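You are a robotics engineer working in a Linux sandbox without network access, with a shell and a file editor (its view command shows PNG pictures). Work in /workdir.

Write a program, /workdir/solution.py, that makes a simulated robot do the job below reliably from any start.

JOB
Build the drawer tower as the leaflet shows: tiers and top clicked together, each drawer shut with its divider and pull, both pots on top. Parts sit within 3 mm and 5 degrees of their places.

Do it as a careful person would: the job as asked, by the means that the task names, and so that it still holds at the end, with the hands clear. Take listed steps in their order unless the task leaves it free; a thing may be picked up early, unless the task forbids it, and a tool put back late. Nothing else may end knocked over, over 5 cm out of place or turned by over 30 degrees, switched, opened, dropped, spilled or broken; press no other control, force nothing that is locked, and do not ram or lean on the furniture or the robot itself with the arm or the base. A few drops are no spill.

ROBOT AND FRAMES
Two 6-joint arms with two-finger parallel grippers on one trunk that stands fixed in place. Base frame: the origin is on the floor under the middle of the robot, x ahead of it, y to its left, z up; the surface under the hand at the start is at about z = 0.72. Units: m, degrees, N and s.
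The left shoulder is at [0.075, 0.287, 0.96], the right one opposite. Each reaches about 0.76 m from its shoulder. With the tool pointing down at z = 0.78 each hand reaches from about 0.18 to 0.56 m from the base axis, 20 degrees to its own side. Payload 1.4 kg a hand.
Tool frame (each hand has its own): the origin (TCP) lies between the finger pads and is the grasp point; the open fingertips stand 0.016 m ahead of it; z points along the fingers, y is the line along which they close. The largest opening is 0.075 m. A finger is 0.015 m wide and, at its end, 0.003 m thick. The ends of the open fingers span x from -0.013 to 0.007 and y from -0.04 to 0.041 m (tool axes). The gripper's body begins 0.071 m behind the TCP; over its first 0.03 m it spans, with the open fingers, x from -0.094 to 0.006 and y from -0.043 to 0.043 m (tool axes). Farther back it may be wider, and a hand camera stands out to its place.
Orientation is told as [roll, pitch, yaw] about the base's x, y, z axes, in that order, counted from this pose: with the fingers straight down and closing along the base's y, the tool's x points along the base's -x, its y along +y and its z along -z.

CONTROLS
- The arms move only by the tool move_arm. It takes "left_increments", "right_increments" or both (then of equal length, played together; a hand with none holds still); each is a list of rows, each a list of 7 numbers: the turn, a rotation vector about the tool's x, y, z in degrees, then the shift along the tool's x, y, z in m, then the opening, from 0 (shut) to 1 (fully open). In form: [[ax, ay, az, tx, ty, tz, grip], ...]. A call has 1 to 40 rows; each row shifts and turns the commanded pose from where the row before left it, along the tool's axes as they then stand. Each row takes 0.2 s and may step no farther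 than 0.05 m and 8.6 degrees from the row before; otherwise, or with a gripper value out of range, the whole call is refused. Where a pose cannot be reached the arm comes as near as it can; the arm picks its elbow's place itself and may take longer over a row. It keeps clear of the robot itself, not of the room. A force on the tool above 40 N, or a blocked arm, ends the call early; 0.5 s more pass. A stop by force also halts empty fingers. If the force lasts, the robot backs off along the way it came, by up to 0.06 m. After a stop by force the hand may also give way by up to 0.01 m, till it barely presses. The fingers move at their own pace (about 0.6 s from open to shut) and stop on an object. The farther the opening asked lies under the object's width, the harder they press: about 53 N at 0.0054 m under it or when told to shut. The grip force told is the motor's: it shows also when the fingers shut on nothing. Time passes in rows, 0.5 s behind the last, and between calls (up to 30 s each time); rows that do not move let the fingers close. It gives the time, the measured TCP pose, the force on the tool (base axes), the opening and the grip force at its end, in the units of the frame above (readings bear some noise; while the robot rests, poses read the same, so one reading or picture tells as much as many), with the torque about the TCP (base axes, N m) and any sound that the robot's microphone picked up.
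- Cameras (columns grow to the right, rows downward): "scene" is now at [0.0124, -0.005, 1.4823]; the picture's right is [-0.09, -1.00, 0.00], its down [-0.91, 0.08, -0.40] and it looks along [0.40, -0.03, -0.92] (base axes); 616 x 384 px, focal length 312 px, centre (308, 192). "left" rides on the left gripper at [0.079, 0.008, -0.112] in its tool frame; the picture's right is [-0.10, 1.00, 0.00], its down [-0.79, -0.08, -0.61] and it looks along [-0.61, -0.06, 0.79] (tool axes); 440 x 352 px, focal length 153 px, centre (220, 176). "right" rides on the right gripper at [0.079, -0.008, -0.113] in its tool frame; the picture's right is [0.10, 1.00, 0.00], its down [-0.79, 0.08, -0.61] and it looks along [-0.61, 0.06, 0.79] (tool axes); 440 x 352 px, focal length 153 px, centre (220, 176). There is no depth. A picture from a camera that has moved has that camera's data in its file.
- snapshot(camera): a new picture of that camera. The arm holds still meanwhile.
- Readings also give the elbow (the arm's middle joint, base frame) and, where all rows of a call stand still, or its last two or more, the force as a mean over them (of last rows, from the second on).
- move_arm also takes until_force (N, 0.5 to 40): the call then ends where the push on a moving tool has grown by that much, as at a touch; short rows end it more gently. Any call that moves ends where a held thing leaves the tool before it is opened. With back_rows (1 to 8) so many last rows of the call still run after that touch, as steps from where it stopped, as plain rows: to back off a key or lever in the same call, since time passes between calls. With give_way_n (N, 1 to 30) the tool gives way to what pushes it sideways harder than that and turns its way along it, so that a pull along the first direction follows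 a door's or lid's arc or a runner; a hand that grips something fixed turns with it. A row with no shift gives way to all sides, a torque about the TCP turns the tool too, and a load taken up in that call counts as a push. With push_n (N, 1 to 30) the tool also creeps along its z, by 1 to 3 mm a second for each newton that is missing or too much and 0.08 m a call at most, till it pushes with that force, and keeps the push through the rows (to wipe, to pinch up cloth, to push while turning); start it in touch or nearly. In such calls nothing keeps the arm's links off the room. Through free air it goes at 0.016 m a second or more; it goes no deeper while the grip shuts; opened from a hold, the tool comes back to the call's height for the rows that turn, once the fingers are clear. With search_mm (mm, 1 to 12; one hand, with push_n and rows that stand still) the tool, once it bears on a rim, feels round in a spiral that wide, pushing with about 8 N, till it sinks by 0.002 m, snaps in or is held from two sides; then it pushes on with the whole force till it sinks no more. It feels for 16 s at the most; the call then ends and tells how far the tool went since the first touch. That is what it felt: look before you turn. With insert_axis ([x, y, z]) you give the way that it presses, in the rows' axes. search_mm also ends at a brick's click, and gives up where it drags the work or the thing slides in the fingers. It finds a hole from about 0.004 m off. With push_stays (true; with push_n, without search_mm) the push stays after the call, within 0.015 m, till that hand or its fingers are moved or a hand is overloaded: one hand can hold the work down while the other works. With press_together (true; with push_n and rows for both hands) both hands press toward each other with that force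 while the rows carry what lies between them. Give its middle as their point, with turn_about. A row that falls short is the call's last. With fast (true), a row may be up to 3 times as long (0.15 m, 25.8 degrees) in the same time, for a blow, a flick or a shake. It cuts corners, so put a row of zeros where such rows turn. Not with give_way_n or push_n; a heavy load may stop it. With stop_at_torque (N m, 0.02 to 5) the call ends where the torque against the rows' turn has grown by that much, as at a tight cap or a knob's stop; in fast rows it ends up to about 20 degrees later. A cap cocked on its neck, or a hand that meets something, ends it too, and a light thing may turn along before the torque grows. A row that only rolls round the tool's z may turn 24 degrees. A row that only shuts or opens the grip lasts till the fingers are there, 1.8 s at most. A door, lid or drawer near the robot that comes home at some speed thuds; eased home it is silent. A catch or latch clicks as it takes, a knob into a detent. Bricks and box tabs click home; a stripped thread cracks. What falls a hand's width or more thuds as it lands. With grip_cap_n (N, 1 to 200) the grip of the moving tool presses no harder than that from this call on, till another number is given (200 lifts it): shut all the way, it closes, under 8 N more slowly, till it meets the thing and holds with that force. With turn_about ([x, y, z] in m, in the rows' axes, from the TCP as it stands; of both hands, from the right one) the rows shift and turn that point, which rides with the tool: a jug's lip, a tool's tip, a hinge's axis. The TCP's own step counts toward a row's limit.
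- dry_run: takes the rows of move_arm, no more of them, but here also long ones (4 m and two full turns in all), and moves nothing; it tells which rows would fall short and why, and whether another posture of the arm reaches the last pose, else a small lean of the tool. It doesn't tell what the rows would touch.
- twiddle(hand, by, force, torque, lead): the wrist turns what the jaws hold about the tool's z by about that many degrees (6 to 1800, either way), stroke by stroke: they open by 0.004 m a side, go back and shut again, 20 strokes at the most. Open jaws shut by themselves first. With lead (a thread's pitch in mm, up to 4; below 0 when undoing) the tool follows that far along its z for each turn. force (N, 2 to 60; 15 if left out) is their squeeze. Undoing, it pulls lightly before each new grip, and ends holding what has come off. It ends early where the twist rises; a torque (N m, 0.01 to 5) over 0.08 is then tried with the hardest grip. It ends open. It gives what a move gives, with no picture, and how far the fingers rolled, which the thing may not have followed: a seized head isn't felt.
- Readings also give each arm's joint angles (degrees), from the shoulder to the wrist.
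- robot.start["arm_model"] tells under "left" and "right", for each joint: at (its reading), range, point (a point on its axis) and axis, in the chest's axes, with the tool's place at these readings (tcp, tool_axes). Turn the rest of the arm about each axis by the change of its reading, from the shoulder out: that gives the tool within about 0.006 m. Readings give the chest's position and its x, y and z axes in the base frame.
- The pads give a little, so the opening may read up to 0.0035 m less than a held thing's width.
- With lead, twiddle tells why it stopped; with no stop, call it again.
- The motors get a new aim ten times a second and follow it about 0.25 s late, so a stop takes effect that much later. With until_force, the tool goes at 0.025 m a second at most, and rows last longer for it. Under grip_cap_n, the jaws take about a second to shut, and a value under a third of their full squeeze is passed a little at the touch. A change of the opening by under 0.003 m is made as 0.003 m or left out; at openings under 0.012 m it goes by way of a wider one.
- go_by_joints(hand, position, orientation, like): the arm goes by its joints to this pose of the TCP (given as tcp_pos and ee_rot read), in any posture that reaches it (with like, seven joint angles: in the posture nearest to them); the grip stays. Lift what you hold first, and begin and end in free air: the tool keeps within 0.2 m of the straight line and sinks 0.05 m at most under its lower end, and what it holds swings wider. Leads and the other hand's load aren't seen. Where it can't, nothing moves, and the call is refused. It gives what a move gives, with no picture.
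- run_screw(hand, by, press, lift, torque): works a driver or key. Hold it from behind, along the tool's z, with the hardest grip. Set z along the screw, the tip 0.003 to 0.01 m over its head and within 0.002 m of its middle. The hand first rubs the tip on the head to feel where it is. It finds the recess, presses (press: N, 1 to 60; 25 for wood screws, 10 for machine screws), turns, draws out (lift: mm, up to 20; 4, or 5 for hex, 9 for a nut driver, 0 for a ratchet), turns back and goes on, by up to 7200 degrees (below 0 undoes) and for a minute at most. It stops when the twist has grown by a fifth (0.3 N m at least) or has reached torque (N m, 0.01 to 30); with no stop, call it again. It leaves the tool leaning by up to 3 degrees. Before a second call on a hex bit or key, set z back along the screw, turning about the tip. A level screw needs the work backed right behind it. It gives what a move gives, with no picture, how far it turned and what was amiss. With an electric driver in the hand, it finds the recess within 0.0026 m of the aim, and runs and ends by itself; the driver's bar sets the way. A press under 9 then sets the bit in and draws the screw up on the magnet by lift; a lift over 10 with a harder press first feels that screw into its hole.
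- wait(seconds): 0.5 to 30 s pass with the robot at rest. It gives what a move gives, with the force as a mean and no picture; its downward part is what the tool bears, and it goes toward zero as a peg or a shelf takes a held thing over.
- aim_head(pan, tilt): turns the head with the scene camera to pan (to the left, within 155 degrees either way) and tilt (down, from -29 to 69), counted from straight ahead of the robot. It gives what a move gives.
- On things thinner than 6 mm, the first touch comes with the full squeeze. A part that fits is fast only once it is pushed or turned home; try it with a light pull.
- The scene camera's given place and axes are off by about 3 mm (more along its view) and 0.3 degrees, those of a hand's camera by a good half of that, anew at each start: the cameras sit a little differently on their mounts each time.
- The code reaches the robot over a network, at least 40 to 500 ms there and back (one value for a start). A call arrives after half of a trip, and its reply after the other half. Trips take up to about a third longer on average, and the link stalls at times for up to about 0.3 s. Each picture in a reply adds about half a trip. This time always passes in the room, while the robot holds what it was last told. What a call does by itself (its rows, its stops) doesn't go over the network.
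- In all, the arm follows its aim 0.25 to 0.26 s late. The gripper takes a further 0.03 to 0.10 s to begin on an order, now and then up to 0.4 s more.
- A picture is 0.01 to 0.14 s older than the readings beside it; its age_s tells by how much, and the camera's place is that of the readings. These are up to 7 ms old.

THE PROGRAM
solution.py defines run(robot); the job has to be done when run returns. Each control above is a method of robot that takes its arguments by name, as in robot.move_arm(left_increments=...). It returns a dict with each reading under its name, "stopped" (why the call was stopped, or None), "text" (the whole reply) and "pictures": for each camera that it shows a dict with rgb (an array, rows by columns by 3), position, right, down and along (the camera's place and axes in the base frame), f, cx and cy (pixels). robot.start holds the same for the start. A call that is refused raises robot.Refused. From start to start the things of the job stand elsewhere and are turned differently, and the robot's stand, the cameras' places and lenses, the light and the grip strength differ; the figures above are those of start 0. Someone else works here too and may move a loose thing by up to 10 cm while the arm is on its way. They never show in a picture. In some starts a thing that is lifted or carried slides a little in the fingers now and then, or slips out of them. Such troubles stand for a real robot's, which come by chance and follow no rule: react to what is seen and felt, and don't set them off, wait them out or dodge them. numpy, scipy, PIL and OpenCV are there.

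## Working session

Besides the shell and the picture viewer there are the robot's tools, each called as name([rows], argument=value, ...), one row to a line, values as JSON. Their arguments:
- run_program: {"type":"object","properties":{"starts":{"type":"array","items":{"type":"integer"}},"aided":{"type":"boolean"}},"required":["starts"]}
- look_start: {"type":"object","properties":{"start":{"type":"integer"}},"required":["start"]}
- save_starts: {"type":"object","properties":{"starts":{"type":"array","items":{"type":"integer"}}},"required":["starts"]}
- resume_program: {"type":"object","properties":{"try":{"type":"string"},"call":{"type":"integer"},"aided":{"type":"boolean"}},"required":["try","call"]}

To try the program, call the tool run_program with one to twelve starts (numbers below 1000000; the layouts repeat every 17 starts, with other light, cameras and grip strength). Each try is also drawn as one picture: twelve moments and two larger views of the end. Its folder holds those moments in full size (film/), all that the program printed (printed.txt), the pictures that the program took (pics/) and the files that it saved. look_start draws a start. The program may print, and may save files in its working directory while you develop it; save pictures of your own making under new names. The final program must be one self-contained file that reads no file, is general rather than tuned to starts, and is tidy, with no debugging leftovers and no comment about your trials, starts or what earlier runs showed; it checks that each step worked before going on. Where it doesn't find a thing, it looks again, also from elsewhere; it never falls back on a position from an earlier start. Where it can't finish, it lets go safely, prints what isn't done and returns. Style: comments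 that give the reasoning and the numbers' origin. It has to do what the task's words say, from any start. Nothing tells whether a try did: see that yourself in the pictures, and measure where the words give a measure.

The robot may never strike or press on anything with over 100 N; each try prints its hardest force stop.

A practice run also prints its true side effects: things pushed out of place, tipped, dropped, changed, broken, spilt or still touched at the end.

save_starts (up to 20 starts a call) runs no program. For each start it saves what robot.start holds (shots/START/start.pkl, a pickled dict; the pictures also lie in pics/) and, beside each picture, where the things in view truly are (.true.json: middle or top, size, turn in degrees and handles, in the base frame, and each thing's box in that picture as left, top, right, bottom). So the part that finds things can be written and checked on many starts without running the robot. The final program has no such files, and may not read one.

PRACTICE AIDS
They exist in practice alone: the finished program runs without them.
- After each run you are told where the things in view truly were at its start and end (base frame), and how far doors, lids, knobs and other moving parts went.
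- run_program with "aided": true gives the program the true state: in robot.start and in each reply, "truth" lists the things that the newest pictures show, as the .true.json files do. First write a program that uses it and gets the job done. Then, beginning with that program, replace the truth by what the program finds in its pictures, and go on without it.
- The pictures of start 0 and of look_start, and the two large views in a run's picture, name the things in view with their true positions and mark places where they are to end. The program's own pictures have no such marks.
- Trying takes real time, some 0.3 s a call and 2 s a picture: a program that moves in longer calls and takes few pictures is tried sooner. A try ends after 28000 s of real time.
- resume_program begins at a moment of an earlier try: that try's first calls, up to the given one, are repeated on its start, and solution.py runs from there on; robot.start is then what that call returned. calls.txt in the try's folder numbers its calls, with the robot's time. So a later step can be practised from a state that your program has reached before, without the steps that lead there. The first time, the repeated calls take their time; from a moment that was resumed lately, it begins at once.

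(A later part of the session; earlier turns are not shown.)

```bash
cd /workdir && cat src/40_arm.py
```

```text
# ---------------------------------------------------------------------------------------------
# The arms. "Angles" are those of the links, which differ from what the motors read.
# ---------------------------------------------------------------------------------------------

JOINTS = [0, 1, 3, 4, 5, 6]  # of the seven readings, the third belongs to no joint
FINGERS_DOWN = np.diag([-1.0, 1.0, -1.0])
FULL_OPENING = 0.075
# Measured in free air: how far friction keeps each motor behind its aim, the play between motor and
# link to either side (only the unloaded first joint shows it), the trunk's lean, and how far each
# joint gives per metre that the gripper's weight has of leverage on it.
LAG = np.array([0.16, 0.33, 0.25, 0.2, 0.22, 0.25]) * DEG
PLAY = np.array([0.13, 0, 0, 0, 0, 0]) * DEG
LEAN = np.array([0, -1.1 * DEG, 0])
SAG = np.array([0, 0.7, 1.5, 5, 10, 10]) * DEG
STIFFNESS = np.array([75, 75, 75, 11.5, 11.5, 11.5])  # N m a radian, from pressing on the board
GRIPPER_WEIGHT_AT = np.array([-0.03, 0, -0.11])
UNEXPLAINED = np.array([0.07, 0.04, 0.06, 0.1, 0.1, 0.15]) * DEG  # what that model leaves, anew after a move


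class Chain:
    """The arm's kinematics, for many sets of angles at once."""

    def __init__(self, start, side):
        model = start['arm_model'][side]
        chest = pose(start['chest position'], np.array(start['chest axes']).T)
        self.zero, self.limits = np.radians(model['at'])[JOINTS], np.radians(model['range'])[JOINTS]
        self.points = carry(chest, np.array(model['point'])[JOINTS])
        self.axes = unit(np.array(model['axis'])[JOINTS] @ chest[:3, :3].T)
        self.tool = chest @ pose(model['tcp'], squared_up(np.array(model['tool_axes']).T))
        self.twists = np.array([np.r_[np.c_[skew(axis), np.cross(point, axis)], [np.zeros(4)]]
                                for axis, point in zip(self.axes, self.points)])

    def forward(self, angles):
        """The tool's poses, and their motion with each joint."""
        change = (angles - self.zero)[..., None, None]
        steps = np.eye(4) + np.sin(change) * self.twists + (1 - np.cos(change)) * (self.twists @ self.twists)
        for joint in range(1, 6):
            steps[..., joint, :, :] = steps[..., joint - 1, :, :] @ steps[..., joint, :, :]
        T = steps[..., 5, :, :] @ self.tool
        axes = (steps[..., :3, :3] @ self.axes[:, :, None])[..., 0]
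        points = (steps[..., :3, :3] @ self.points[:, :, None])[..., 0] + steps[..., :3, 3]
        return T, np.concatenate([np.cross(axes, T[..., None, :3, 3] - points), axes], -1).swapaxes(-1, -2)

    def usual_angles(self, goals):
        """A start for solve: elbow up, the wrist straight, turned and rolled toward the goals."""
        wrist = goals[:, :3, 3] - 0.15 * goals[:, :3, 2] - self.points[0]
        home = self.tool[:3, 3] - self.points[0]
        angles = np.tile(np.radians([0, 30, 85, 60, 90, 0]), (len(goals), 1))
        angles[:, 0] = self.zero[0] + self.axes[0, 2] * (np.arctan2(wrist[:, 1], wrist[:, 0]) - np.arctan2(*home[1::-1]))
        T, jacobian = self.forward(angles)
        left = T[:, :3, :3].swapaxes(1, 2) @ goals[:, :3, :3]
        sense = (jacobian[:, 3:, 5] * T[:, :3, 2]).sum(1)
        angles[:, 5] = sense * np.arctan2(left[:, 1, 0] - left[:, 0, 1], left[:, 0, 0] + left[:, 1, 1])
        return angles

    def solve(self, goals, near=None):
        """The angles for each goal, and whether they meet it."""
        angles = self.usual_angles(goals) if near is None else np.ones((len(goals), 1)) * near
        unsolved = np.arange(len(goals))
        for _ in range(16):
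            T, jacobian = self.forward(angles[unsolved])
            miss = np.c_[goals[unsolved, :3, 3] - T[:, :3, 3], turn_of(goals[unsolved, :3, :3] @ T[:, :3, :3].swapaxes(1, 2))]
            across = jacobian.swapaxes(1, 2)
            step = np.linalg.solve(across @ jacobian + 1e-5 * np.eye(6), across @ miss[..., None])[..., 0]
            angles[unsolved] += step / np.maximum(np.abs(step).max(1, keepdims=True) / 0.5, 1)
            unsolved = unsolved[np.abs(miss).max(1) > 3e-5]
            if not len(unsolved):
                break
        angles[:, 5] = wrapped(angles[:, 5])
        return angles, ~np.isin(np.arange(len(goals)), unsolved)


class Hand(Frame):
    """Where the tool truly is. Its values: each joint's offset, sag and passing error, and the shift and
    turn of the arm's foot. The deviations are those that pictures of the parts showed between arms."""

    def __init__(self, belief, chain, motors):
        deviations = np.r_[np.array([0.3, 1, 1, 3, 3, 3]) * DEG, np.array([0, 1.5, 2.5, 2, 3, 3]) * DEG, UNEXPLAINED,
                           spread((8, 5, 4), (0.4, 0.3, 0.3))]
        super().__init__(belief, np.eye(4), deviations)
        self.chain, self.motors, self.play, self.caution = chain, motors, np.zeros(6), 3 * MM

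    def leverage(self, angles):
        T, jacobian = self.chain.forward(angles)
        arm = (T[..., :3, :3] @ GRIPPER_WEIGHT_AT)[..., None]
        return jacobian[..., 4, :] * arm[..., 0, :] - jacobian[..., 3, :] * arm[..., 1, :] - jacobian[..., 2, :]

    def misreading(self, angles):
        """By how much the links' angles exceed the motors', play aside."""
        offset, sag, passing, _ = self.belief.values[self.slot].reshape(4, 6)
        return offset + passing + (SAG + sag) * self.leverage(angles)

    def refresh(self):
        error, foot = self.belief.values[self.slot[18:]], self.chain.points[0]
        self.foot = pose(error[:3]) @ turned_about(foot, LEAN + error[3:])
        self.angles = self.motors + self.play + self.misreading(self.motors)
        T, jacobian = self.chain.forward(self.angles)
        self.pose = self.foot @ T
        self.jacobian = self.share_of(None)
        self.jacobian[:, self.slot] = np.c_[jacobian, jacobian * self.leverage(self.motors), jacobian, lever(T[:3, 3] - foot)]

    def advance(self, track):
        """Takes note of the motors' angles in the order in which they were passed."""
        travel = 0.0
        for motors in track:
            self.play = np.clip(self.play - (motors - self.motors), -PLAY, PLAY)
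            travel += np.abs(motors - self.motors).max()
            self.motors = motors
        kept, slot = np.exp(-travel / (8 * DEG)), self.slot[12:18]
        self.belief.mix(slot, kept * np.eye(len(self.belief.values))[slot], np.sqrt(1 - kept ** 2) * UNEXPLAINED)
        values = self.belief.values.copy()
        values[slot] *= kept
        self.belief.set(values)

    def poses(self, angles):
        return self.foot @ self.chain.forward(angles)[0]

    def solve(self, goals, near=None):
        """The angles for each goal, and their margins."""
        angles, met = self.chain.solve(inverse(self.foot) @ np.asarray(goals), near)
        return angles, np.where(met, self.margins(angles), -1)

    def margins(self, angles):
        """How far the motors stay inside their ranges; -1 where the robot would stop short of its plate."""
        motors, limits = angles - self.misreading(angles), self.chain.limits
        margins = np.minimum(motors - limits[:, 0], limits[:, 1] - motors).min(1)
        tools = self.chain.forward(motors)[0]
        near = np.flatnonzero((margins > 0) & (tools[:, 0, 3] < 0.3))
        points = KEPT_OFF @ tools[near, :3, :3].swapaxes(1, 2) + tools[near, None, :3, 3]
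        margins[near[((points > PLATE.low - self.caution) & (points < PLATE.high + self.caution)).all(2).any(1)]] = -1
        return margins


class Arm:
    """Moves one arm through given link angles, making up for friction and play."""

    def __init__(self, robot, belief, side):
        self.robot, self.side, self.reply = robot, side, robot.start
        self.chain = Chain(robot.start, side)
        self.hand = Hand(belief, self.chain, self.read_motors())
        self.mount = inverse(self.read_pose()) @ camera_pose(robot.start['pictures'][side])
        self.camera = Frame(belief, self.mount, spread((1.7, 1.7, 2.2), 0.2), self.hand)
        self.held, self.opening = None, FULL_OPENING
        # The aim is what the motors were last told, heading the way each last went (-1 to 1), and
        # droop what lies between aim and motors besides friction, as from a load.
        self.aim, self.heading, self.droop = self.hand.motors, np.zeros(6), np.zeros(6)
        self.in_step, self.snaps = True, 0

    def reading(self, name):
        return self.reply[self.side + '_' + name]

    def read_pose(self):
        R = Rotation.from_euler('xyz', self.reading('ee_rot'), degrees=True).as_matrix()
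        return pose(self.reading('tcp_pos'), R @ FINGERS_DOWN)

    def read_motors(self):
        """The pose reads finer than the joint angles do, so these are worked out from it."""
        return self.chain.solve(self.read_pose()[None], np.radians(self.reading('joint angles'))[JOINTS])[0][0]

    def note(self, reply, track=()):
        self.reply = reply
        self.snaps += 'snap' in str(reply.get('heard'))
        self.hand.advance([*track, self.read_motors()])

    def solids(self):
        T, half = self.hand.pose, self.reading('gripper_width') / 2
        return [(PALM, T, None), (STALK, T, None)] + [(FINGERS[s], T @ pose((0, s * half, 0)), None) for s in (-1, 1)]

    def picture(self):
        picture = self.robot.snapshot(camera=self.side)['pictures'][self.side]
        tool = camera_pose(picture) @ inverse(self.mount)
        self.hand.advance(self.chain.solve(tool[None], self.hand.motors)[0])
        return picture

    def aims_for(self, path, pace, extra):
        """The motors' aims for a path, cut into rows; also the heading at its end."""
        angles, heading, aims = self.hand.angles, self.heading, [self.aim]
        for target, more in zip(path, extra):
            heading = np.clip(heading + (target - angles) / (0.04 * DEG), -1, 1)
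            aim = target - self.hand.misreading(target) + (PLAY + LAG) * heading + self.droop + more
            speeds = np.einsum('kij,j->ki', self.chain.forward(np.linspace(aims[-1], aim, 12))[1], aim - aims[-1])
            shift, turning = np.linalg.norm(speeds.reshape(-1, 2, 3), axis=2).max(0)
            count = int(max(shift / pace, max(turning, np.abs(aim - aims[-1]).max()) / (7.5 * DEG))) + 1
            aims += list(np.linspace(aims[-1], aim, count + 1)[1:])
            angles = target
        return aims[1:], heading

    def increments(self, aims):
        poses = self.chain.forward(np.array([self.aim, *aims]))[0]
        steps = [inverse(a) @ b for a, b in zip(poses, poses[1:])]
        return [np.r_[np.degrees(turn_of(T[:3, :3])), T[:3, 3], self.opening / FULL_OPENING].tolist() for T in steps]

    def follow(self, path, pace=0.04, free=True, extra=None, **options):
        """Goes through a list of angles, pace metres a row at most. Tells whether all rows ran."""
        aims, heading = self.aims_for(path, pace, np.zeros((len(path), 6)) if extra is None else extra)
        for first in range(0, len(aims), 40):
            part = slice(first, first + 40)
            reply = self.robot.move_arm(**{self.side + '_increments': self.increments(aims[part])}, **options)
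            if reply['stopped'] or 'out of reach' in reply['text']:
                self.hand.caution += 3 * MM * ("robot's body" in reply['text'])
                self.note(reply)
                self.lose_step()
                return False
            self.note(reply, aims[part][:-2] if free else ())
            self.aim = aims[part][-1]
        self.heading = heading
        if free:
            behind = self.aim - self.hand.motors - LAG * heading - self.droop
            if np.abs(behind).max() > 3 * DEG:  # five times what friction and loads explain
                self.lose_step()
                return False
            self.droop += 0.5 * behind
        return True

    def give(self, angles, force, point):
        """How far the joints give when the tool presses down with a force at a point. Aiming that much
        beyond the contact presses straight, where aiming lower would bend the soft wrist aside."""
        T, jacobian = self.chain.forward(angles)
        push = np.array([0, 0, -force])
        return jacobian.T @ np.r_[push, np.cross(point - (self.hand.foot @ T)[:3, 3], push)] / STIFFNESS

    def lose_step(self):
        """After a stop the commanded pose is known only roughly: about where the arm is."""
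        self.aim, self.heading, self.droop, self.in_step = self.hand.motors, np.zeros(6), np.zeros(6), False

    def regain_step(self):
        """In free air: go_by_joints takes an absolute pose, which makes the commanded one known again."""
        if not self.in_step:
            self.aim = self.hand.motors
            T = self.chain.forward(self.aim)[0]
            angles = Rotation.from_matrix(T[:3, :3] @ FINGERS_DOWN).as_euler('xyz', degrees=True)
            self.note(self.robot.go_by_joints(hand=self.side, position=T[:3, 3].tolist(), orientation=angles.tolist(),
                                              like=self.reading('joint angles')))
            self.heading, self.droop, self.in_step = np.zeros(6), np.zeros(6), True

    def line(self, *goals, spacing=0.01):
        """The angles for straight lines through these tool poses; None if out of reach."""
        poses = [self.hand.pose]
        for goal in goals:
            start = poses[-1]
            motion = motion_to(goal, start)
            count = int(max(np.linalg.norm(motion[:3]) / spacing, np.linalg.norm(motion[3:]) / (4 * DEG))) + 1
            poses += [moved(start, motion * (i + 1) / count) for i in range(count)]
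        angles, margin = self.hand.solve(poses[1:], self.hand.angles)
        return list(angles) if margin.min() > 0 else None

    def grip(self, opening, **options):
        self.opening = opening
        rows = [[0, 0, 0, 0, 0, 0, opening / FULL_OPENING]]
        self.note(self.robot.move_arm(**{self.side + '_increments': rows}, **options))
        return self.reading('gripper_width')
```

```bash
cd /workdir && cat src/50_bench.py
```

```text
# ---------------------------------------------------------------------------------------------
# The bench: what stands where.
# ---------------------------------------------------------------------------------------------

BOARD_TOP = 0.726  # the table's 0.72 and the board's 6 mm
BOARD_HALF = np.array([0.175, 0.45])
FAIR_SCORE, FAIR_SUPPORT = 0.42, 0.62  # below these, a search or a fit has not met the thing itself
GOOD_SUPPORT = 0.7
PAD_PLANE = pose(axes=turn((np.pi / 2, 0, 0)))


def standing(mm, degrees):
    """The deviations of something that stands flat."""
    return spread((mm, mm, 0.1), (0.05, 0.05, degrees))


def evidence_of(sets):
    return sum(edges.evidence() for edges in sets.values())


class Bench:
    def __init__(self, robot):
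        self.robot, self.belief = robot, Belief()
        self.arms = [Arm(robot, self.belief, side) for side in ('left', 'right')]
        self.head = Frame(self.belief, camera_pose(robot.start['pictures']['scene']), spread((3, 3, 4), 0.3))
        self.tiers = [Thing(self.belief, colour + ' tier', TIER, colour) for colour in ('purple', 'pink', 'teal')]
        self.drawers = [Thing(self.belief, 'drawer', DRAWER, 'grey') for _ in self.tiers]
        self.pulls = [Thing(self.belief, 'pull', PULL, 'yellow') for _ in self.tiers]
        self.dividers = [Thing(self.belief, 'divider', DIVIDER, 'blue') for _ in self.tiers]
        self.tray = Thing(self.belief, 'top tray', TRAY, 'purple')
        self.pot = Thing(self.belief, 'clip pot', POT, 'green')
        self.cup = Thing(self.belief, 'pen cup', CUP, 'orange')
        self.things = [*self.tiers, self.tray, *self.drawers, self.pot, self.cup, *self.dividers, *self.pulls]
        self.belief.set(self.belief.values)
        self.board, self.fixed, self.light = None, [(PLATE, np.eye(4), None)], {}

    def loose(self):
        return [thing for thing in self.things if thing.found and not thing.carrier and not thing.built]

    def obstacles(self, besides=()):
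        return [thing.solid for thing in self.things if thing.found and thing not in besides] + self.fixed

    def solids_besides(self, things):
        return self.obstacles(things) + [solid for arm in self.arms for solid in arm.solids()]

    def view(self, picture, frame):
        """Until the board is found, the middle of the arms' reach is taken to be mostly board."""
        view = View(picture, frame)
        pixels = np.mgrid[4:view.rgb.shape[1]:8, 4:view.rgb.shape[0]:8].reshape(2, -1).T
        points = view.on_level(pixels, BOARD_TOP)
        if self.board is None:
            pixels = pixels[(np.abs(points[:, :2] - (0.42, 0)) < (0.11, 0.35)).all(1)]
        else:
            pixels = pixels[self.off_board(points) < -0.01]
        free = view.first_hits(pixels, self.solids_besides(()))[1] < 0
        self.light[frame] = view.light_on(pixels[free]) or self.light.get(frame, (np.float32(0), 50))
        view.sort_colours(*self.light[frame])
        return view

    def overview(self):
        return self.view(self.robot.snapshot(camera='scene')['pictures']['scene'], self.head)

    def close_view(self, arm):
        return self.view(arm.picture(), arm.camera)

    @staticmethod
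    def plan_view(view, colour, z):
        """A grid of 4 mm cells over the table at height z, and the share of a colour in each."""
        x, y = np.meshgrid(np.arange(0.08, 0.80, 4 * MM), np.arange(-0.72, 0.72, 4 * MM), indexing='ij')
        points = np.dstack([x, y, np.full_like(x, z)])
        pixels = view.project(points)
        return points, lookup(view.share[colour], pixels) * view.inside(pixels, 0)

    def find_board(self, view):
        """Its far edge and its ends are always in sight; the near edge may lie under the plate."""
        points, share = self.plan_view(view, 'board', BOARD_TOP)
        mask = cv2.morphologyEx((share > 0.5).astype(np.uint8), cv2.MORPH_OPEN, np.ones((3, 3)))
        _, labels, stats, _ = cv2.connectedComponentsWithStats(cv2.morphologyEx(mask, cv2.MORPH_CLOSE, np.ones((5, 5))))
        ahead = np.bincount(labels[np.abs(points[..., 1]) < 0.3], minlength=len(stats))
        cells = points[labels == 1 + ahead[1:].argmax()][:, :2]
        angle = np.radians((cv2.minAreaRect(cells.astype(np.float32))[2] + 45) % 90 - 45)
        R = turn((0, 0, angle))[:2, :2]
        low, high = np.percentile(cells @ R, (0.3, 99.7), axis=0)
        self.board = upright(*(R @ (high[0] - BOARD_HALF[0], (low[1] + high[1]) / 2)), BOARD_TOP, angle)
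        self.fixed.append((LEAFLET, self.board, None))

    def off_board(self, points):
        return (np.abs(carry(inverse(self.board), points)[..., :2]) - BOARD_HALF).max(-1)

    def seeds(self, view, thing, beyond):
        """Spots, up to so far beyond the board, under blobs of the thing's colour that nothing else explains."""
        shape = thing.shape
        points, share = self.plan_view(view, thing.colour, BOARD_TOP + shape.middle[2])
        outside = self.off_board(points)
        share[outside > -0.005] *= 1 - share[(outside > 0.01) & (outside < 0.08)].mean() ** 0.5  # the table may have that colour
        size = max(3, int(0.7 * (shape.high - shape.low)[:2].min() / (4 * MM)) | 1)
        level = cv2.blur(share.astype(np.float32), (size, size))
        chosen = (level > 0.3) & (outside < beyond)
        points, level = points[chosen], level[chosen]
        if len(points):
            solids = self.obstacles([thing])
            depth, owner, _ = view.first_hits(view.project(points), solids)
            explained = np.array([solid is LEAFLET or colour == thing.colour for solid, _, colour in solids] + [False])
            level[explained[owner] & (depth < np.linalg.norm(points - view.eye, axis=1) + 0.03)] = 0
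        spots = []
        while len(points) and level.max() > 0 and len(spots) < 8:
            spots.append(points[level.argmax()])
            level[np.linalg.norm(points - spots[-1], axis=1) < 0.6 * shape.radius + 0.012] = 0
        return spots

    def match(self, view, thing, spot, radius):
        """The best score and pose of the thing standing near a spot, turned any way."""
        T = upright(*spot[:2], BOARD_TOP)
        stand_in = SimpleNamespace(shape=thing.shape, colour=thing.colour, pose=T)
        step = np.clip(3 * view.pixel_size(T[:3, 3]) / thing.shape.radius, 3 * DEG, 12 * DEG)
        turns = np.linspace(0, thing.shape.period, int(thing.shape.period / step) + 1, endpoint=False)
        score, guess = search(view, [stand_in], self.solids_besides([thing]), T, radius, turns)[0]
        return score, guess @ T

    def adopt(self, view, thing, T, whole):
        """Fits the thing from pose T, and from the same turned half round, since most parts look much
        alike that way. Keeps the better one if the picture bears out that share of the whole thing."""
        before, results = self.belief.snapshot(), []
        for half_turns in range(2 if thing.shape.period > np.pi else 1):
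            thing.put(T @ upright(0, 0, 0, half_turns * np.pi), standing(5, 6 if thing.shape.period > DEG else 0.1))
            edges = fit(view, [thing], self.solids_besides).get(thing)
            if edges and min(edges.support(), edges.hits().mean()) > FAIR_SUPPORT and edges.border.sum() > 8 \
                    and edges.hits().sum() > whole * len(Edges(view, thing, thing.pose, [])):
                results.append((edges.evidence(), self.belief.snapshot()))
            self.belief.restore(before)
        if results:
            self.belief.restore(max(results, key=lambda result: result[0])[1])
            thing.found = True
        return bool(results)

    def survey(self, view, things, beyond=0.02):
        """Looks for these things anywhere in a picture. Returns those that it met."""
        met = []
        for colour in dict.fromkeys(thing.colour for thing in things):
            wanted = [thing for thing in things if thing.colour == colour]
            kinds = {thing.shape: thing for thing in wanted}.values()
            matches = [(*self.match(view, kind, spot, 0.4 * kind.shape.radius + 0.008), kind.shape)
                       for kind in kinds for spot in self.seeds(view, kind, beyond)]
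            for score, T, shape in sorted(matches, key=lambda match: -match[0]):
                thing = next((thing for thing in wanted if thing.shape is shape and thing not in met), None)
                if thing and score > FAIR_SCORE and view.inside(view.project(T[:3, 3]), 25) and not self.taken(thing, T) \
                        and self.adopt(view, thing, T, 0.65):
                    met.append(thing)
        return met

    def taken(self, thing, T):
        """Whether a part of the same colour is known to stand in that very place."""
        return any(np.linalg.norm((other.pose - T)[:3, 3]) < 0.45 * (thing.shape.radius + other.shape.radius)
                   for other in self.things if other.found and other is not thing and other.colour == thing.colour)

    def align(self, view, things):
        """Fits things that are uncertain as one body. Returns the Edges of those that the picture bears out."""
        lead, guesses, sets = things[0], {}, {}
        # A held part can only slide between the pads, a standing one only on the board.
        pivot = lead.carrier.pose @ PAD_PLANE if isinstance(lead.carrier, Hand) else lead.pose
        doubt = lead.doubt(view.frame)
        shift, twist, pixel = doubt[:3].max(), np.linalg.norm(doubt[3:] * pivot[:3, 2]), view.pixel_size(pivot[:3, 3])
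        if shift + twist * lead.shape.radius > 1.5 * pixel:
            steps = min(int(3 * twist * lead.shape.radius / (2 * pixel)), 10)
            turns = np.linspace(-3, 3, 2 * steps + 1) * twist * (steps > 0)
            guesses = {lead: search(view, things[:3], self.solids_besides(things[:3]), pivot, 3.5 * shift + pixel, turns)[0][1]}
        before = self.belief.snapshot()
        while things:
            sets = fit(view, things, self.solids_besides, guesses, (4, 3, 2, 1.5, 1) if guesses else (3, 2, 1.5, 1))
            weak = sorted((edges.support(), i) for i, edges in enumerate(map(sets.get, things)) if edges)
            if not weak or weak[0][0] > GOOD_SUPPORT:
                return sets
            self.belief.restore(before)
            things = things[:weak[0][1]] + things[weak[0][1] + 1:]
        return {}

    def track(self, view, things):
        """Like align; but unless they fit very well, also tries whether they have slipped or been pushed."""
        before = self.belief.snapshot()
        sets = self.align(view, things)
        if sets and all(edges.hits().mean() > 0.8 for edges in sets.values()):
            return sets
        unmoved, body = self.belief.snapshot(), things[0].body()
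        self.belief.restore(before)
        if isinstance(body.carrier, Hand):
            across = np.abs(body.local[1, :3])
            body.loosen(spread((3, 3, 5), 5) * np.r_[1 - across, across])
        else:
            body.loosen(standing(5, 3))
        shifted = self.align(view, things)
        if evidence_of(shifted) > 1.15 * evidence_of(sets) + 5:
            return shifted
        self.belief.restore(unmoved)
        return sets

    def observe(self, view, wanted=(), besides=()):
        """Fits the big parts near by, which tell where the camera is, and then the wanted things.
        Returns the Edges of those that the picture bears out."""
        def in_sight(thing):
            middle = carry(thing.pose, thing.shape.middle)
            return view.inside(view.project(middle), 0) and 0 < view.local(middle)[2] and view.pixel_size(middle) < 3.5 * MM

        bodies = {}
        for thing in wanted:
            bodies.setdefault(thing.body(), []).append(thing)
        marks = [thing for thing in self.marks() if in_sight(thing) and thing.body() not in [*bodies, *besides]]
        marks.sort(key=lambda thing: np.linalg.norm(thing.pose[:3, 3] - view.eye))
        sets = self.align(view, marks[:4]) if marks else {}
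        for things in bodies.values():
            sets.update(self.track(view, things))
        return sets

    def marks(self):
        """The big parts that stand still and are not covered up, the highest first."""
        covered = [thing.carrier for thing in (*self.tiers, self.tray) if thing.carrier]
        marks = [thing for thing in (*self.tiers, self.tray) if thing.found and (thing.built or not thing.carrier)]
        marks += [thing for thing in self.drawers if thing.found and (thing.built or not thing.carrier) and thing.carrier not in covered]
        return sorted(marks, key=lambda thing: -thing.pose[2, 3] - 0.02 * (thing.shape is not DRAWER))

    def tower(self):
        return [thing for thing in self.marks() if thing.built]

    def moved_things(self, view):
        """The loose parts in whose place the picture shows bare board."""
        moved_away = []
        for thing in self.loose():
            pixels = view.project(carry(thing.pose, (thing.shape.outline + thing.shape.middle / 5) / 1.2))
            owner = view.first_hits(pixels, [thing.solid] + self.solids_besides([thing]))[1]
            shown = pixels[(owner == 0) & view.inside(pixels)]
            if len(shown) > 0.5 * len(pixels) and lookup(view.share['board'], shown).mean() > 0.55:
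                moved_away.append(thing)
        return moved_away
```

```bash
cd /workdir && cat src/60_planner.py
```

```text
# ---------------------------------------------------------------------------------------------
# Planning: grasps, free places and routes.
# ---------------------------------------------------------------------------------------------

TIP = 0.016  # from the TCP to the fingertips
X, Y, Z = np.eye(3)
LEANS = np.radians([0, 15, -15, 30, -30, 42, -42])
FINGER_SKIN = {side: FINGERS[side].skin(5 * MM) for side in (-1, 1)}
BODY_SKIN = np.vstack([PALM.skin(20 * MM), STALK.skin(15 * MM)])

Grasp = namedtuple('Grasp', 'pose width opening cost')  # the tool's pose is told in the part's frame
Move = namedtuple('Move', 'arm grasp goal skew')


def gripper_skin(opening):
    return np.vstack([FINGER_SKIN[side] + Y * side * opening / 2 for side in (-1, 1)] + [BODY_SKIN])


def pinches(shape, top, along, width, depth, spots=(0,), leans=LEANS, gaps=(8,), cost=0.0):
    """Grasps from above (sizes in mm) of a wall that runs through the point top. The tool may lean
    only within the wall's plane, or the pads would not lie flat."""
    grasps = []
    for spot, lean, gap, x in itertools.product(spots, leans, gaps, (along, -along)):
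        R = turn(lean * np.cross(x, Z)) @ np.c_[x, np.cross(x, Z), -Z]
        tool = pose((top + spot * along - (depth - 6 * np.sin(abs(lean))) * Z) * MM - TIP * R[:, 2], R)
        opening = (width + 2 * gap) * MM
        if shape.distance(carry(tool, gripper_skin(opening))).min() > 1.9 * MM:
            penalty = cost + (lean / (35 * DEG)) ** 2 + (max(gaps) - gap) / 4
            grasps.append(Grasp(tool, width * MM, opening, penalty))
    return grasps


def skewed(grasp, angle):
    """A grasp with the pads tipped against the part's faces; the squeeze then tips the part with them."""
    return grasp._replace(pose=grasp.pose @ turned_about(0.6 * TIP * Z, angle * X),
                          opening=min(grasp.opening + 0.015 * abs(angle), FULL_OPENING))


def all_grasps():
    sides = (-1, 1)
    grasps = {
        TIER: [g for s in sides for g in pinches(TIER, (s * 47.5, 0, 44), Y, 9, 25, (-12, 5, 22), gaps=(8, 5))]
        + pinches(TIER, (0, 59.75, 44), X, 4.5, 22, (-10, 10), gaps=(8, 5), cost=0.5),
        TRAY: [g for s in sides for g in pinches(TRAY, (s * 50.5, 0, 21), Y, 3, 10, (s * 8, s * 24), gaps=(7, 5))
               + pinches(TRAY, (0, s * 60.5, 21), X, 3, 10, (s * 16, s * 24), gaps=(7, 5), cost=0.3)],
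        DRAWER: pinches(DRAWER, (0, -57.9, 35), X, 3, 11, (-19, 19), gaps=(7, 5))
        + pinches(DRAWER, (0, -57.9, 35), X, 3, 20, (-22, 22), gaps=(7, 5))
        + pinches(DRAWER, (0, 57.9, 35), X, 3, 20, (-8, 8), gaps=(7, 5))
        + [g for s in sides for g in pinches(DRAWER, (s * 40.9, 0, 35), Y, 3, 16, (-10, -24, 32), gaps=(7, 5))],
        PULL: pinches(PULL, (0, 0, 19), X, 24, 15, gaps=(7, 5)) + pinches(PULL, (0, -8.5, 19), Y, 16, 15, gaps=(7, 5))
        + pinches(PULL, (0, 7, 19), Y, 30, 15, gaps=(7, 5)),
        DIVIDER: pinches(DIVIDER, (0, 0, 30), X, 3, 13, (-8, 0, 8), gaps=(7,)),
        POT: [g for along in (X, Y) for g in pinches(POT, (0, 0, 34), along, 40, 18, gaps=(8, 5))],
        CUP: [g for angle in np.arange(0, 180, 22.5) * DEG
              for g in pinches(CUP, (0, 0, 60), turn(angle * Z) @ X, 44, 24, gaps=(8, 5))],
    }
    return grasps


def clearance(points, obstacles, enough=0.03):
    """The least distance of some points from the obstacles and the board, if it is less than enough."""
    least = min(enough, points[:, 2].min() - BOARD_TOP)
    for solid, T, _ in obstacles:
        local = carry(inverse(T), points)
        local = local[((local > solid.low - enough) & (local < solid.high + enough)).all(1)]
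        if len(local):
            least = min(least, solid.distance(local).min())
    return least


def posture_cost(arm, tools):
    """Inf out of reach; grows near the joints' limits and as the elbow straightens (at 14 degrees)."""
    angles, margin = arm.hand.solve(tools)
    cost = (np.maximum(18 * DEG - margin, 0) / (10 * DEG)) ** 2 + (np.maximum(55 * DEG - angles[:, 2], 0) / (20 * DEG)) ** 2
    return np.where((margin > 6 * DEG) & (angles[:, 2] > 27 * DEG), cost, np.inf)


def grasp_costs(arm, poses, grasps, rise):
    """For each pose of a part and each grasp: the cost of being there, and that much above."""
    tools = (np.asarray(poses)[:, None] @ np.array([grasp.pose for grasp in grasps])).reshape(-1, 4, 4)
    costs = np.full(len(tools), np.inf)
    wrists = tools[:, :3, 3] - 0.2 * tools[:, :3, 2]
    near = np.flatnonzero(np.linalg.norm(wrists - arm.chain.points[0], axis=1) < 0.6)
    if len(near):
        costs[near] = np.maximum(posture_cost(arm, tools[near]), posture_cost(arm, pose(rise * Z) @ tools[near]))
    return costs.reshape(len(poses), -1) + [grasp.cost / 2 for grasp in grasps]


class Planner:
    def __init__(self, bench):
        self.bench, self.grasps = bench, all_grasps()

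    def crowding(self, thing, T, grasp, rise):
        """Inf if the gripper, open or shut, would touch something at a grasp or above; else a small cost."""
        points = carry(T @ grasp.pose, np.vstack([gripper_skin(grasp.opening), gripper_skin(grasp.width)]))
        room = clearance(np.vstack([points + Z * rise * k / 3 for k in range(4)]), self.bench.obstacles([thing]))
        return max(0.0, 1 - room / (6 * MM)) if room > 1.5 * MM else np.inf

    def holds(self, thing, T, grasps, rise, arms=None):
        """The costs of all the ways to hold a part at pose T, by (arm, index of the grasp)."""
        crowding = functools.cache(lambda index: self.crowding(thing, T, grasps[index], rise))
        costs = {(arm, index): cost + crowding(index) for arm in arms or self.bench.arms
                 for index, cost in enumerate(grasp_costs(arm, [T], grasps, rise)[0]) if np.isfinite(cost)}
        return {way: cost for way, cost in costs.items() if np.isfinite(cost)}

    def room_map(self, besides, reserved=()):
        """Returns a function that tells how far points on the board are from all that stands there."""
        corner, cell = np.array([0.0, -0.8]), 4 * MM
        free = np.ones((200, 400), np.uint8)
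        for solid, T, _ in [*self.bench.obstacles(besides), *reserved]:
            if solid is not PLATE:
                outline = (carry(T, np.vstack(solid.lumps))[:, :2] - corner) / cell
                cv2.fillConvexPoly(free, cv2.convexHull(outline[:, ::-1].round().astype(np.int32)), 0)
        room = cv2.distanceTransform(free, cv2.DIST_L2, 5) * cell
        return lambda points: lookup(room, (points[..., 1::-1] - corner[::-1]) / cell)

    def free_poses(self, thing, reserved=(), pitch=0.025):
        """Poses on the board where the part would stand clear of everything, with a cost for tight ones."""
        shape, board = thing.shape, self.bench.board
        half = (shape.high - shape.low)[:2] / 2
        footprint = np.array([(x, y, 0) for x in np.linspace(-1, 1, 7) for y in np.linspace(-1, 1, 7)]) * np.r_[half, 0]
        spots = itertools.product(*(np.arange(-size, size, pitch) for size in BOARD_HALF))
        turns = np.arange(0, shape.period - 1e-6, 22.5 * DEG)
        poses = np.array([board @ upright(x, y, 0) for x, y in spots])[:, None] @ [upright(0, 0, 0, a) for a in turns]
        poses = poses.reshape(-1, 4, 4)
        points = footprint @ poses[:, :3, :3].swapaxes(1, 2) + poses[:, None, :3, 3]
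        room = self.room_map([thing], reserved)(points).min(1)
        # It may overhang a little, but not stand where the plate hides it.
        good = (room > 0.012) & (self.bench.off_board(points).max(1) < 0.25 * half.min()) & (poses[:, 0, 3] > 0.235)
        return poses[good], np.maximum(1 - room[good] / 0.03, 0)

    def ways_to_take(self, thing):
        """The costs of the ways to get hold of a part, and the least skew that allows any."""
        grasps = self.grasps[thing.shape]
        for arm in self.bench.arms:
            if arm.held is thing:
                return {(arm, next(i for i, grasp in enumerate(grasps) if grasp is arm.grasp)): 0.0}, 0.0
        for skew in np.radians([0, 14, -14, 24, -24, 33, -33]):
            ways = self.holds(thing, thing.pose, [skewed(grasp, skew) for grasp in grasps], thing.shape.high[2] * 0.5 + 0.02)
            if ways:
                return ways, skew
        return {}, 0.0

    def in_the_way(self, thing):
        """A loose neighbour without which the part could be taken, or None."""
        def distance(other):
            return np.linalg.norm((other.pose - thing.pose)[:3, 3]) - other.shape.radius

        for other in sorted(self.bench.loose(), key=distance):
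            if other is not thing and other.shape is not DIVIDER and distance(other) < 0.2 and self.ways_to_take(other)[0]:
                other.found = False
                ways, other.found = self.ways_to_take(thing)[0], True
                if ways:
                    return other
        return None

    def plan(self, thing, goals, rise, reserved=()):
        """The next move toward one of the goals: straight there, or else to a free place where
        a better grasp can be had. Without goals, just to a free place."""
        grasps = self.grasps[thing.shape]
        starts, skew = self.ways_to_take(thing)
        ends = {}
        for goal in goals:
            for (arm, index), cost in self.holds(thing, goal, grasps, rise).items():
                if cost < ends.get((arm, index), (np.inf,))[0]:
                    ends[arm, index] = cost, goal
        best = min(((starts[way] + 2 * cost, Move(way[0], grasps[way[1]], goal, skew))
                    for way, (cost, goal) in ends.items() if way in starts), key=lambda o: o[0], default=(np.inf, None))
        detour = 3.0 + 2 * min((cost for cost, _ in ends.values()), default=0)
        if not starts or (goals and not ends) or thing.shape is DIVIDER or best[0] < detour + min(starts.values()):
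            return best[1]

        poses, costs = self.free_poses(thing, reserved)
        if not len(poses):
            return best[1]
        costs = costs + 2 * np.linalg.norm(poses[:, :3, 3] - thing.pose[:3, 3], axis=1)
        nearest = np.min([np.linalg.norm(poses[:, :2, 3] - arm.chain.points[0, :2], axis=1) for arm in self.bench.arms], 0)
        costs += 10 * np.maximum(nearest - 0.38, 0)
        chosen = np.random.default_rng(0).permutation(len(poses))[:500]
        poses, costs = poses[chosen], costs[chosen]

        def leg(ways):
            ways = sorted(ways, key=ways.get)[:14]
            return ways, np.hstack([grasp_costs(arm, poses, [grasps[index]], 0.04) for arm, index in ways])

        first, down = leg(starts)
        down += [starts[way] for way in first]
        second, up = leg({way: cost for way, (cost, _) in ends.items()}) if goals else ([], np.zeros((len(poses), 1)))
        up += [2 * ends[way][0] for way in second] or 0
        totals = 3.0 + costs + down.min(1) + up.min(1)
        for i in np.argsort(totals)[:40]:
            if totals[i] >= best[0]:
                break
            arm, index = first[down[i].argmin()]
            total = totals[i] + self.crowding(thing, poses[i], grasps[index], 0.04)
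            if goals:
                total += self.crowding(thing, poses[i], grasps[second[up[i].argmin()][1]], 0.04)
            if total < best[0]:
                best = total, Move(arm, grasps[index], poses[i], skew)
        return best[1]

    def route(self, arm, goal):
        """Angles from where the arm is to the goal's angles, rising no higher than it must; or None."""
        points = gripper_skin(arm.reading('gripper_width'))
        if arm.held:
            points = np.vstack([points, carry(arm.held.local, arm.held.shape.outline)])
        riders = [thing for thing in self.bench.things if thing.rides_on(arm.hand)]
        obstacles = self.bench.obstacles(riders)
        for other in self.bench.arms:
            obstacles = obstacles + (other.solids() if other is not arm else [])
        ends = np.array([arm.hand.angles, goal])
        tools = arm.hand.poses(ends)
        room = [clearance(carry(T, points), obstacles) for T in tools]

        def clear(path):
            for leg, (a, b) in enumerate(zip(path, path[1:])):
                steps = np.linspace(a, b, int(np.abs(b - a).max() / (2 * DEG)) + 2)
                if arm.hand.margins(steps[1:]).min() < 0:
                    return False
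                for T in arm.hand.poses(steps):
                    # Next to its ends a route can't have more room than they have.
                    needed = min([0.02] + [r - 2 * MM + 0.1 * np.linalg.norm(T[:3, 3] - end[:3, 3]) for r, end in zip(room, tools)])
                    if clearance(carry(T, points), obstacles) < needed:
                        return False
            return True

        def raised(k, height):
            T = lifted(tools[k], max(0, height - tools[k][2, 3]))
            inward = unit(np.r_[arm.chain.points[0, :2] - T[:2, 3], 0])
            options = [pose(inward * d) @ T for d in np.r_[0:0.2:0.02, -0.02:-0.12:-0.02]]
            angles, margin = arm.hand.solve(options, ends[k])
            return list(angles[(margin > 2 * DEG) & (angles[:, 2] > 24 * DEG)][:1])

        # Loose parts may have been moved, so all but short ways lead over the tallest of them.
        low = min(T[2, 3] for T in tools)
        if np.linalg.norm((tools[0] - tools[1])[:2, 3]) > 0.04:
            low = max(low, *(T[2, 3] - carry(T, points)[:, 2].min() + BOARD_TOP + CUP.high[2] + 0.02 for T in tools))
        middle = arm.hand.solve([pose((0.32, arm.chain.points[0, 1] * 0.7, 0.99), FINGERS_DOWN)])[0][0]
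        for via, height in itertools.product(([], [middle]), np.arange(low, max(1.03, low + 0.01), 0.03)):
            path = [ends[0], *raised(0, height), *via, *raised(1, height), ends[1]]
            if clear(path):
                return [b for a, b in zip(path, path[1:]) if np.abs(b - a).max() > 1e-3] or [goal]
        return None

    def viewpoints(self, arm, target, distance=0.2):
        """Angles, the easiest first, from which the hand's camera sees a point well from above."""
        sight = unit(turn(14 * DEG * Y) @ arm.mount[:3, 2])  # a little beyond the fingertips
        tools = []
        for yaw, lean, pitch in itertools.product(np.arange(0, 360, 30) * DEG, (0, 20 * DEG), (0, 20 * DEG, 35 * DEG)):
            outward = unit(np.r_[target[:2] - arm.chain.points[0, :2], 0])
            R = turn(pitch * np.cross(outward, Z)) @ turn(yaw * Z) @ FINGERS_DOWN @ turn(lean * Y)
            tools.append(pose(target - R @ (sight * distance + arm.mount[:3, 3]), R))
        tools = np.array(tools)
        costs = posture_cost(arm, tools) + 3 * (1 + tools[:, 2, :3] @ sight)
        points, obstacles = gripper_skin(arm.opening), self.bench.obstacles()
        order = [i for i in np.argsort(costs) if np.isfinite(costs[i]) and clearance(carry(tools[i], points), obstacles) > 0.02]
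        return [(costs[i], angles) for i, angles in zip(order, arm.hand.solve(tools[order])[0])] if order else []
```

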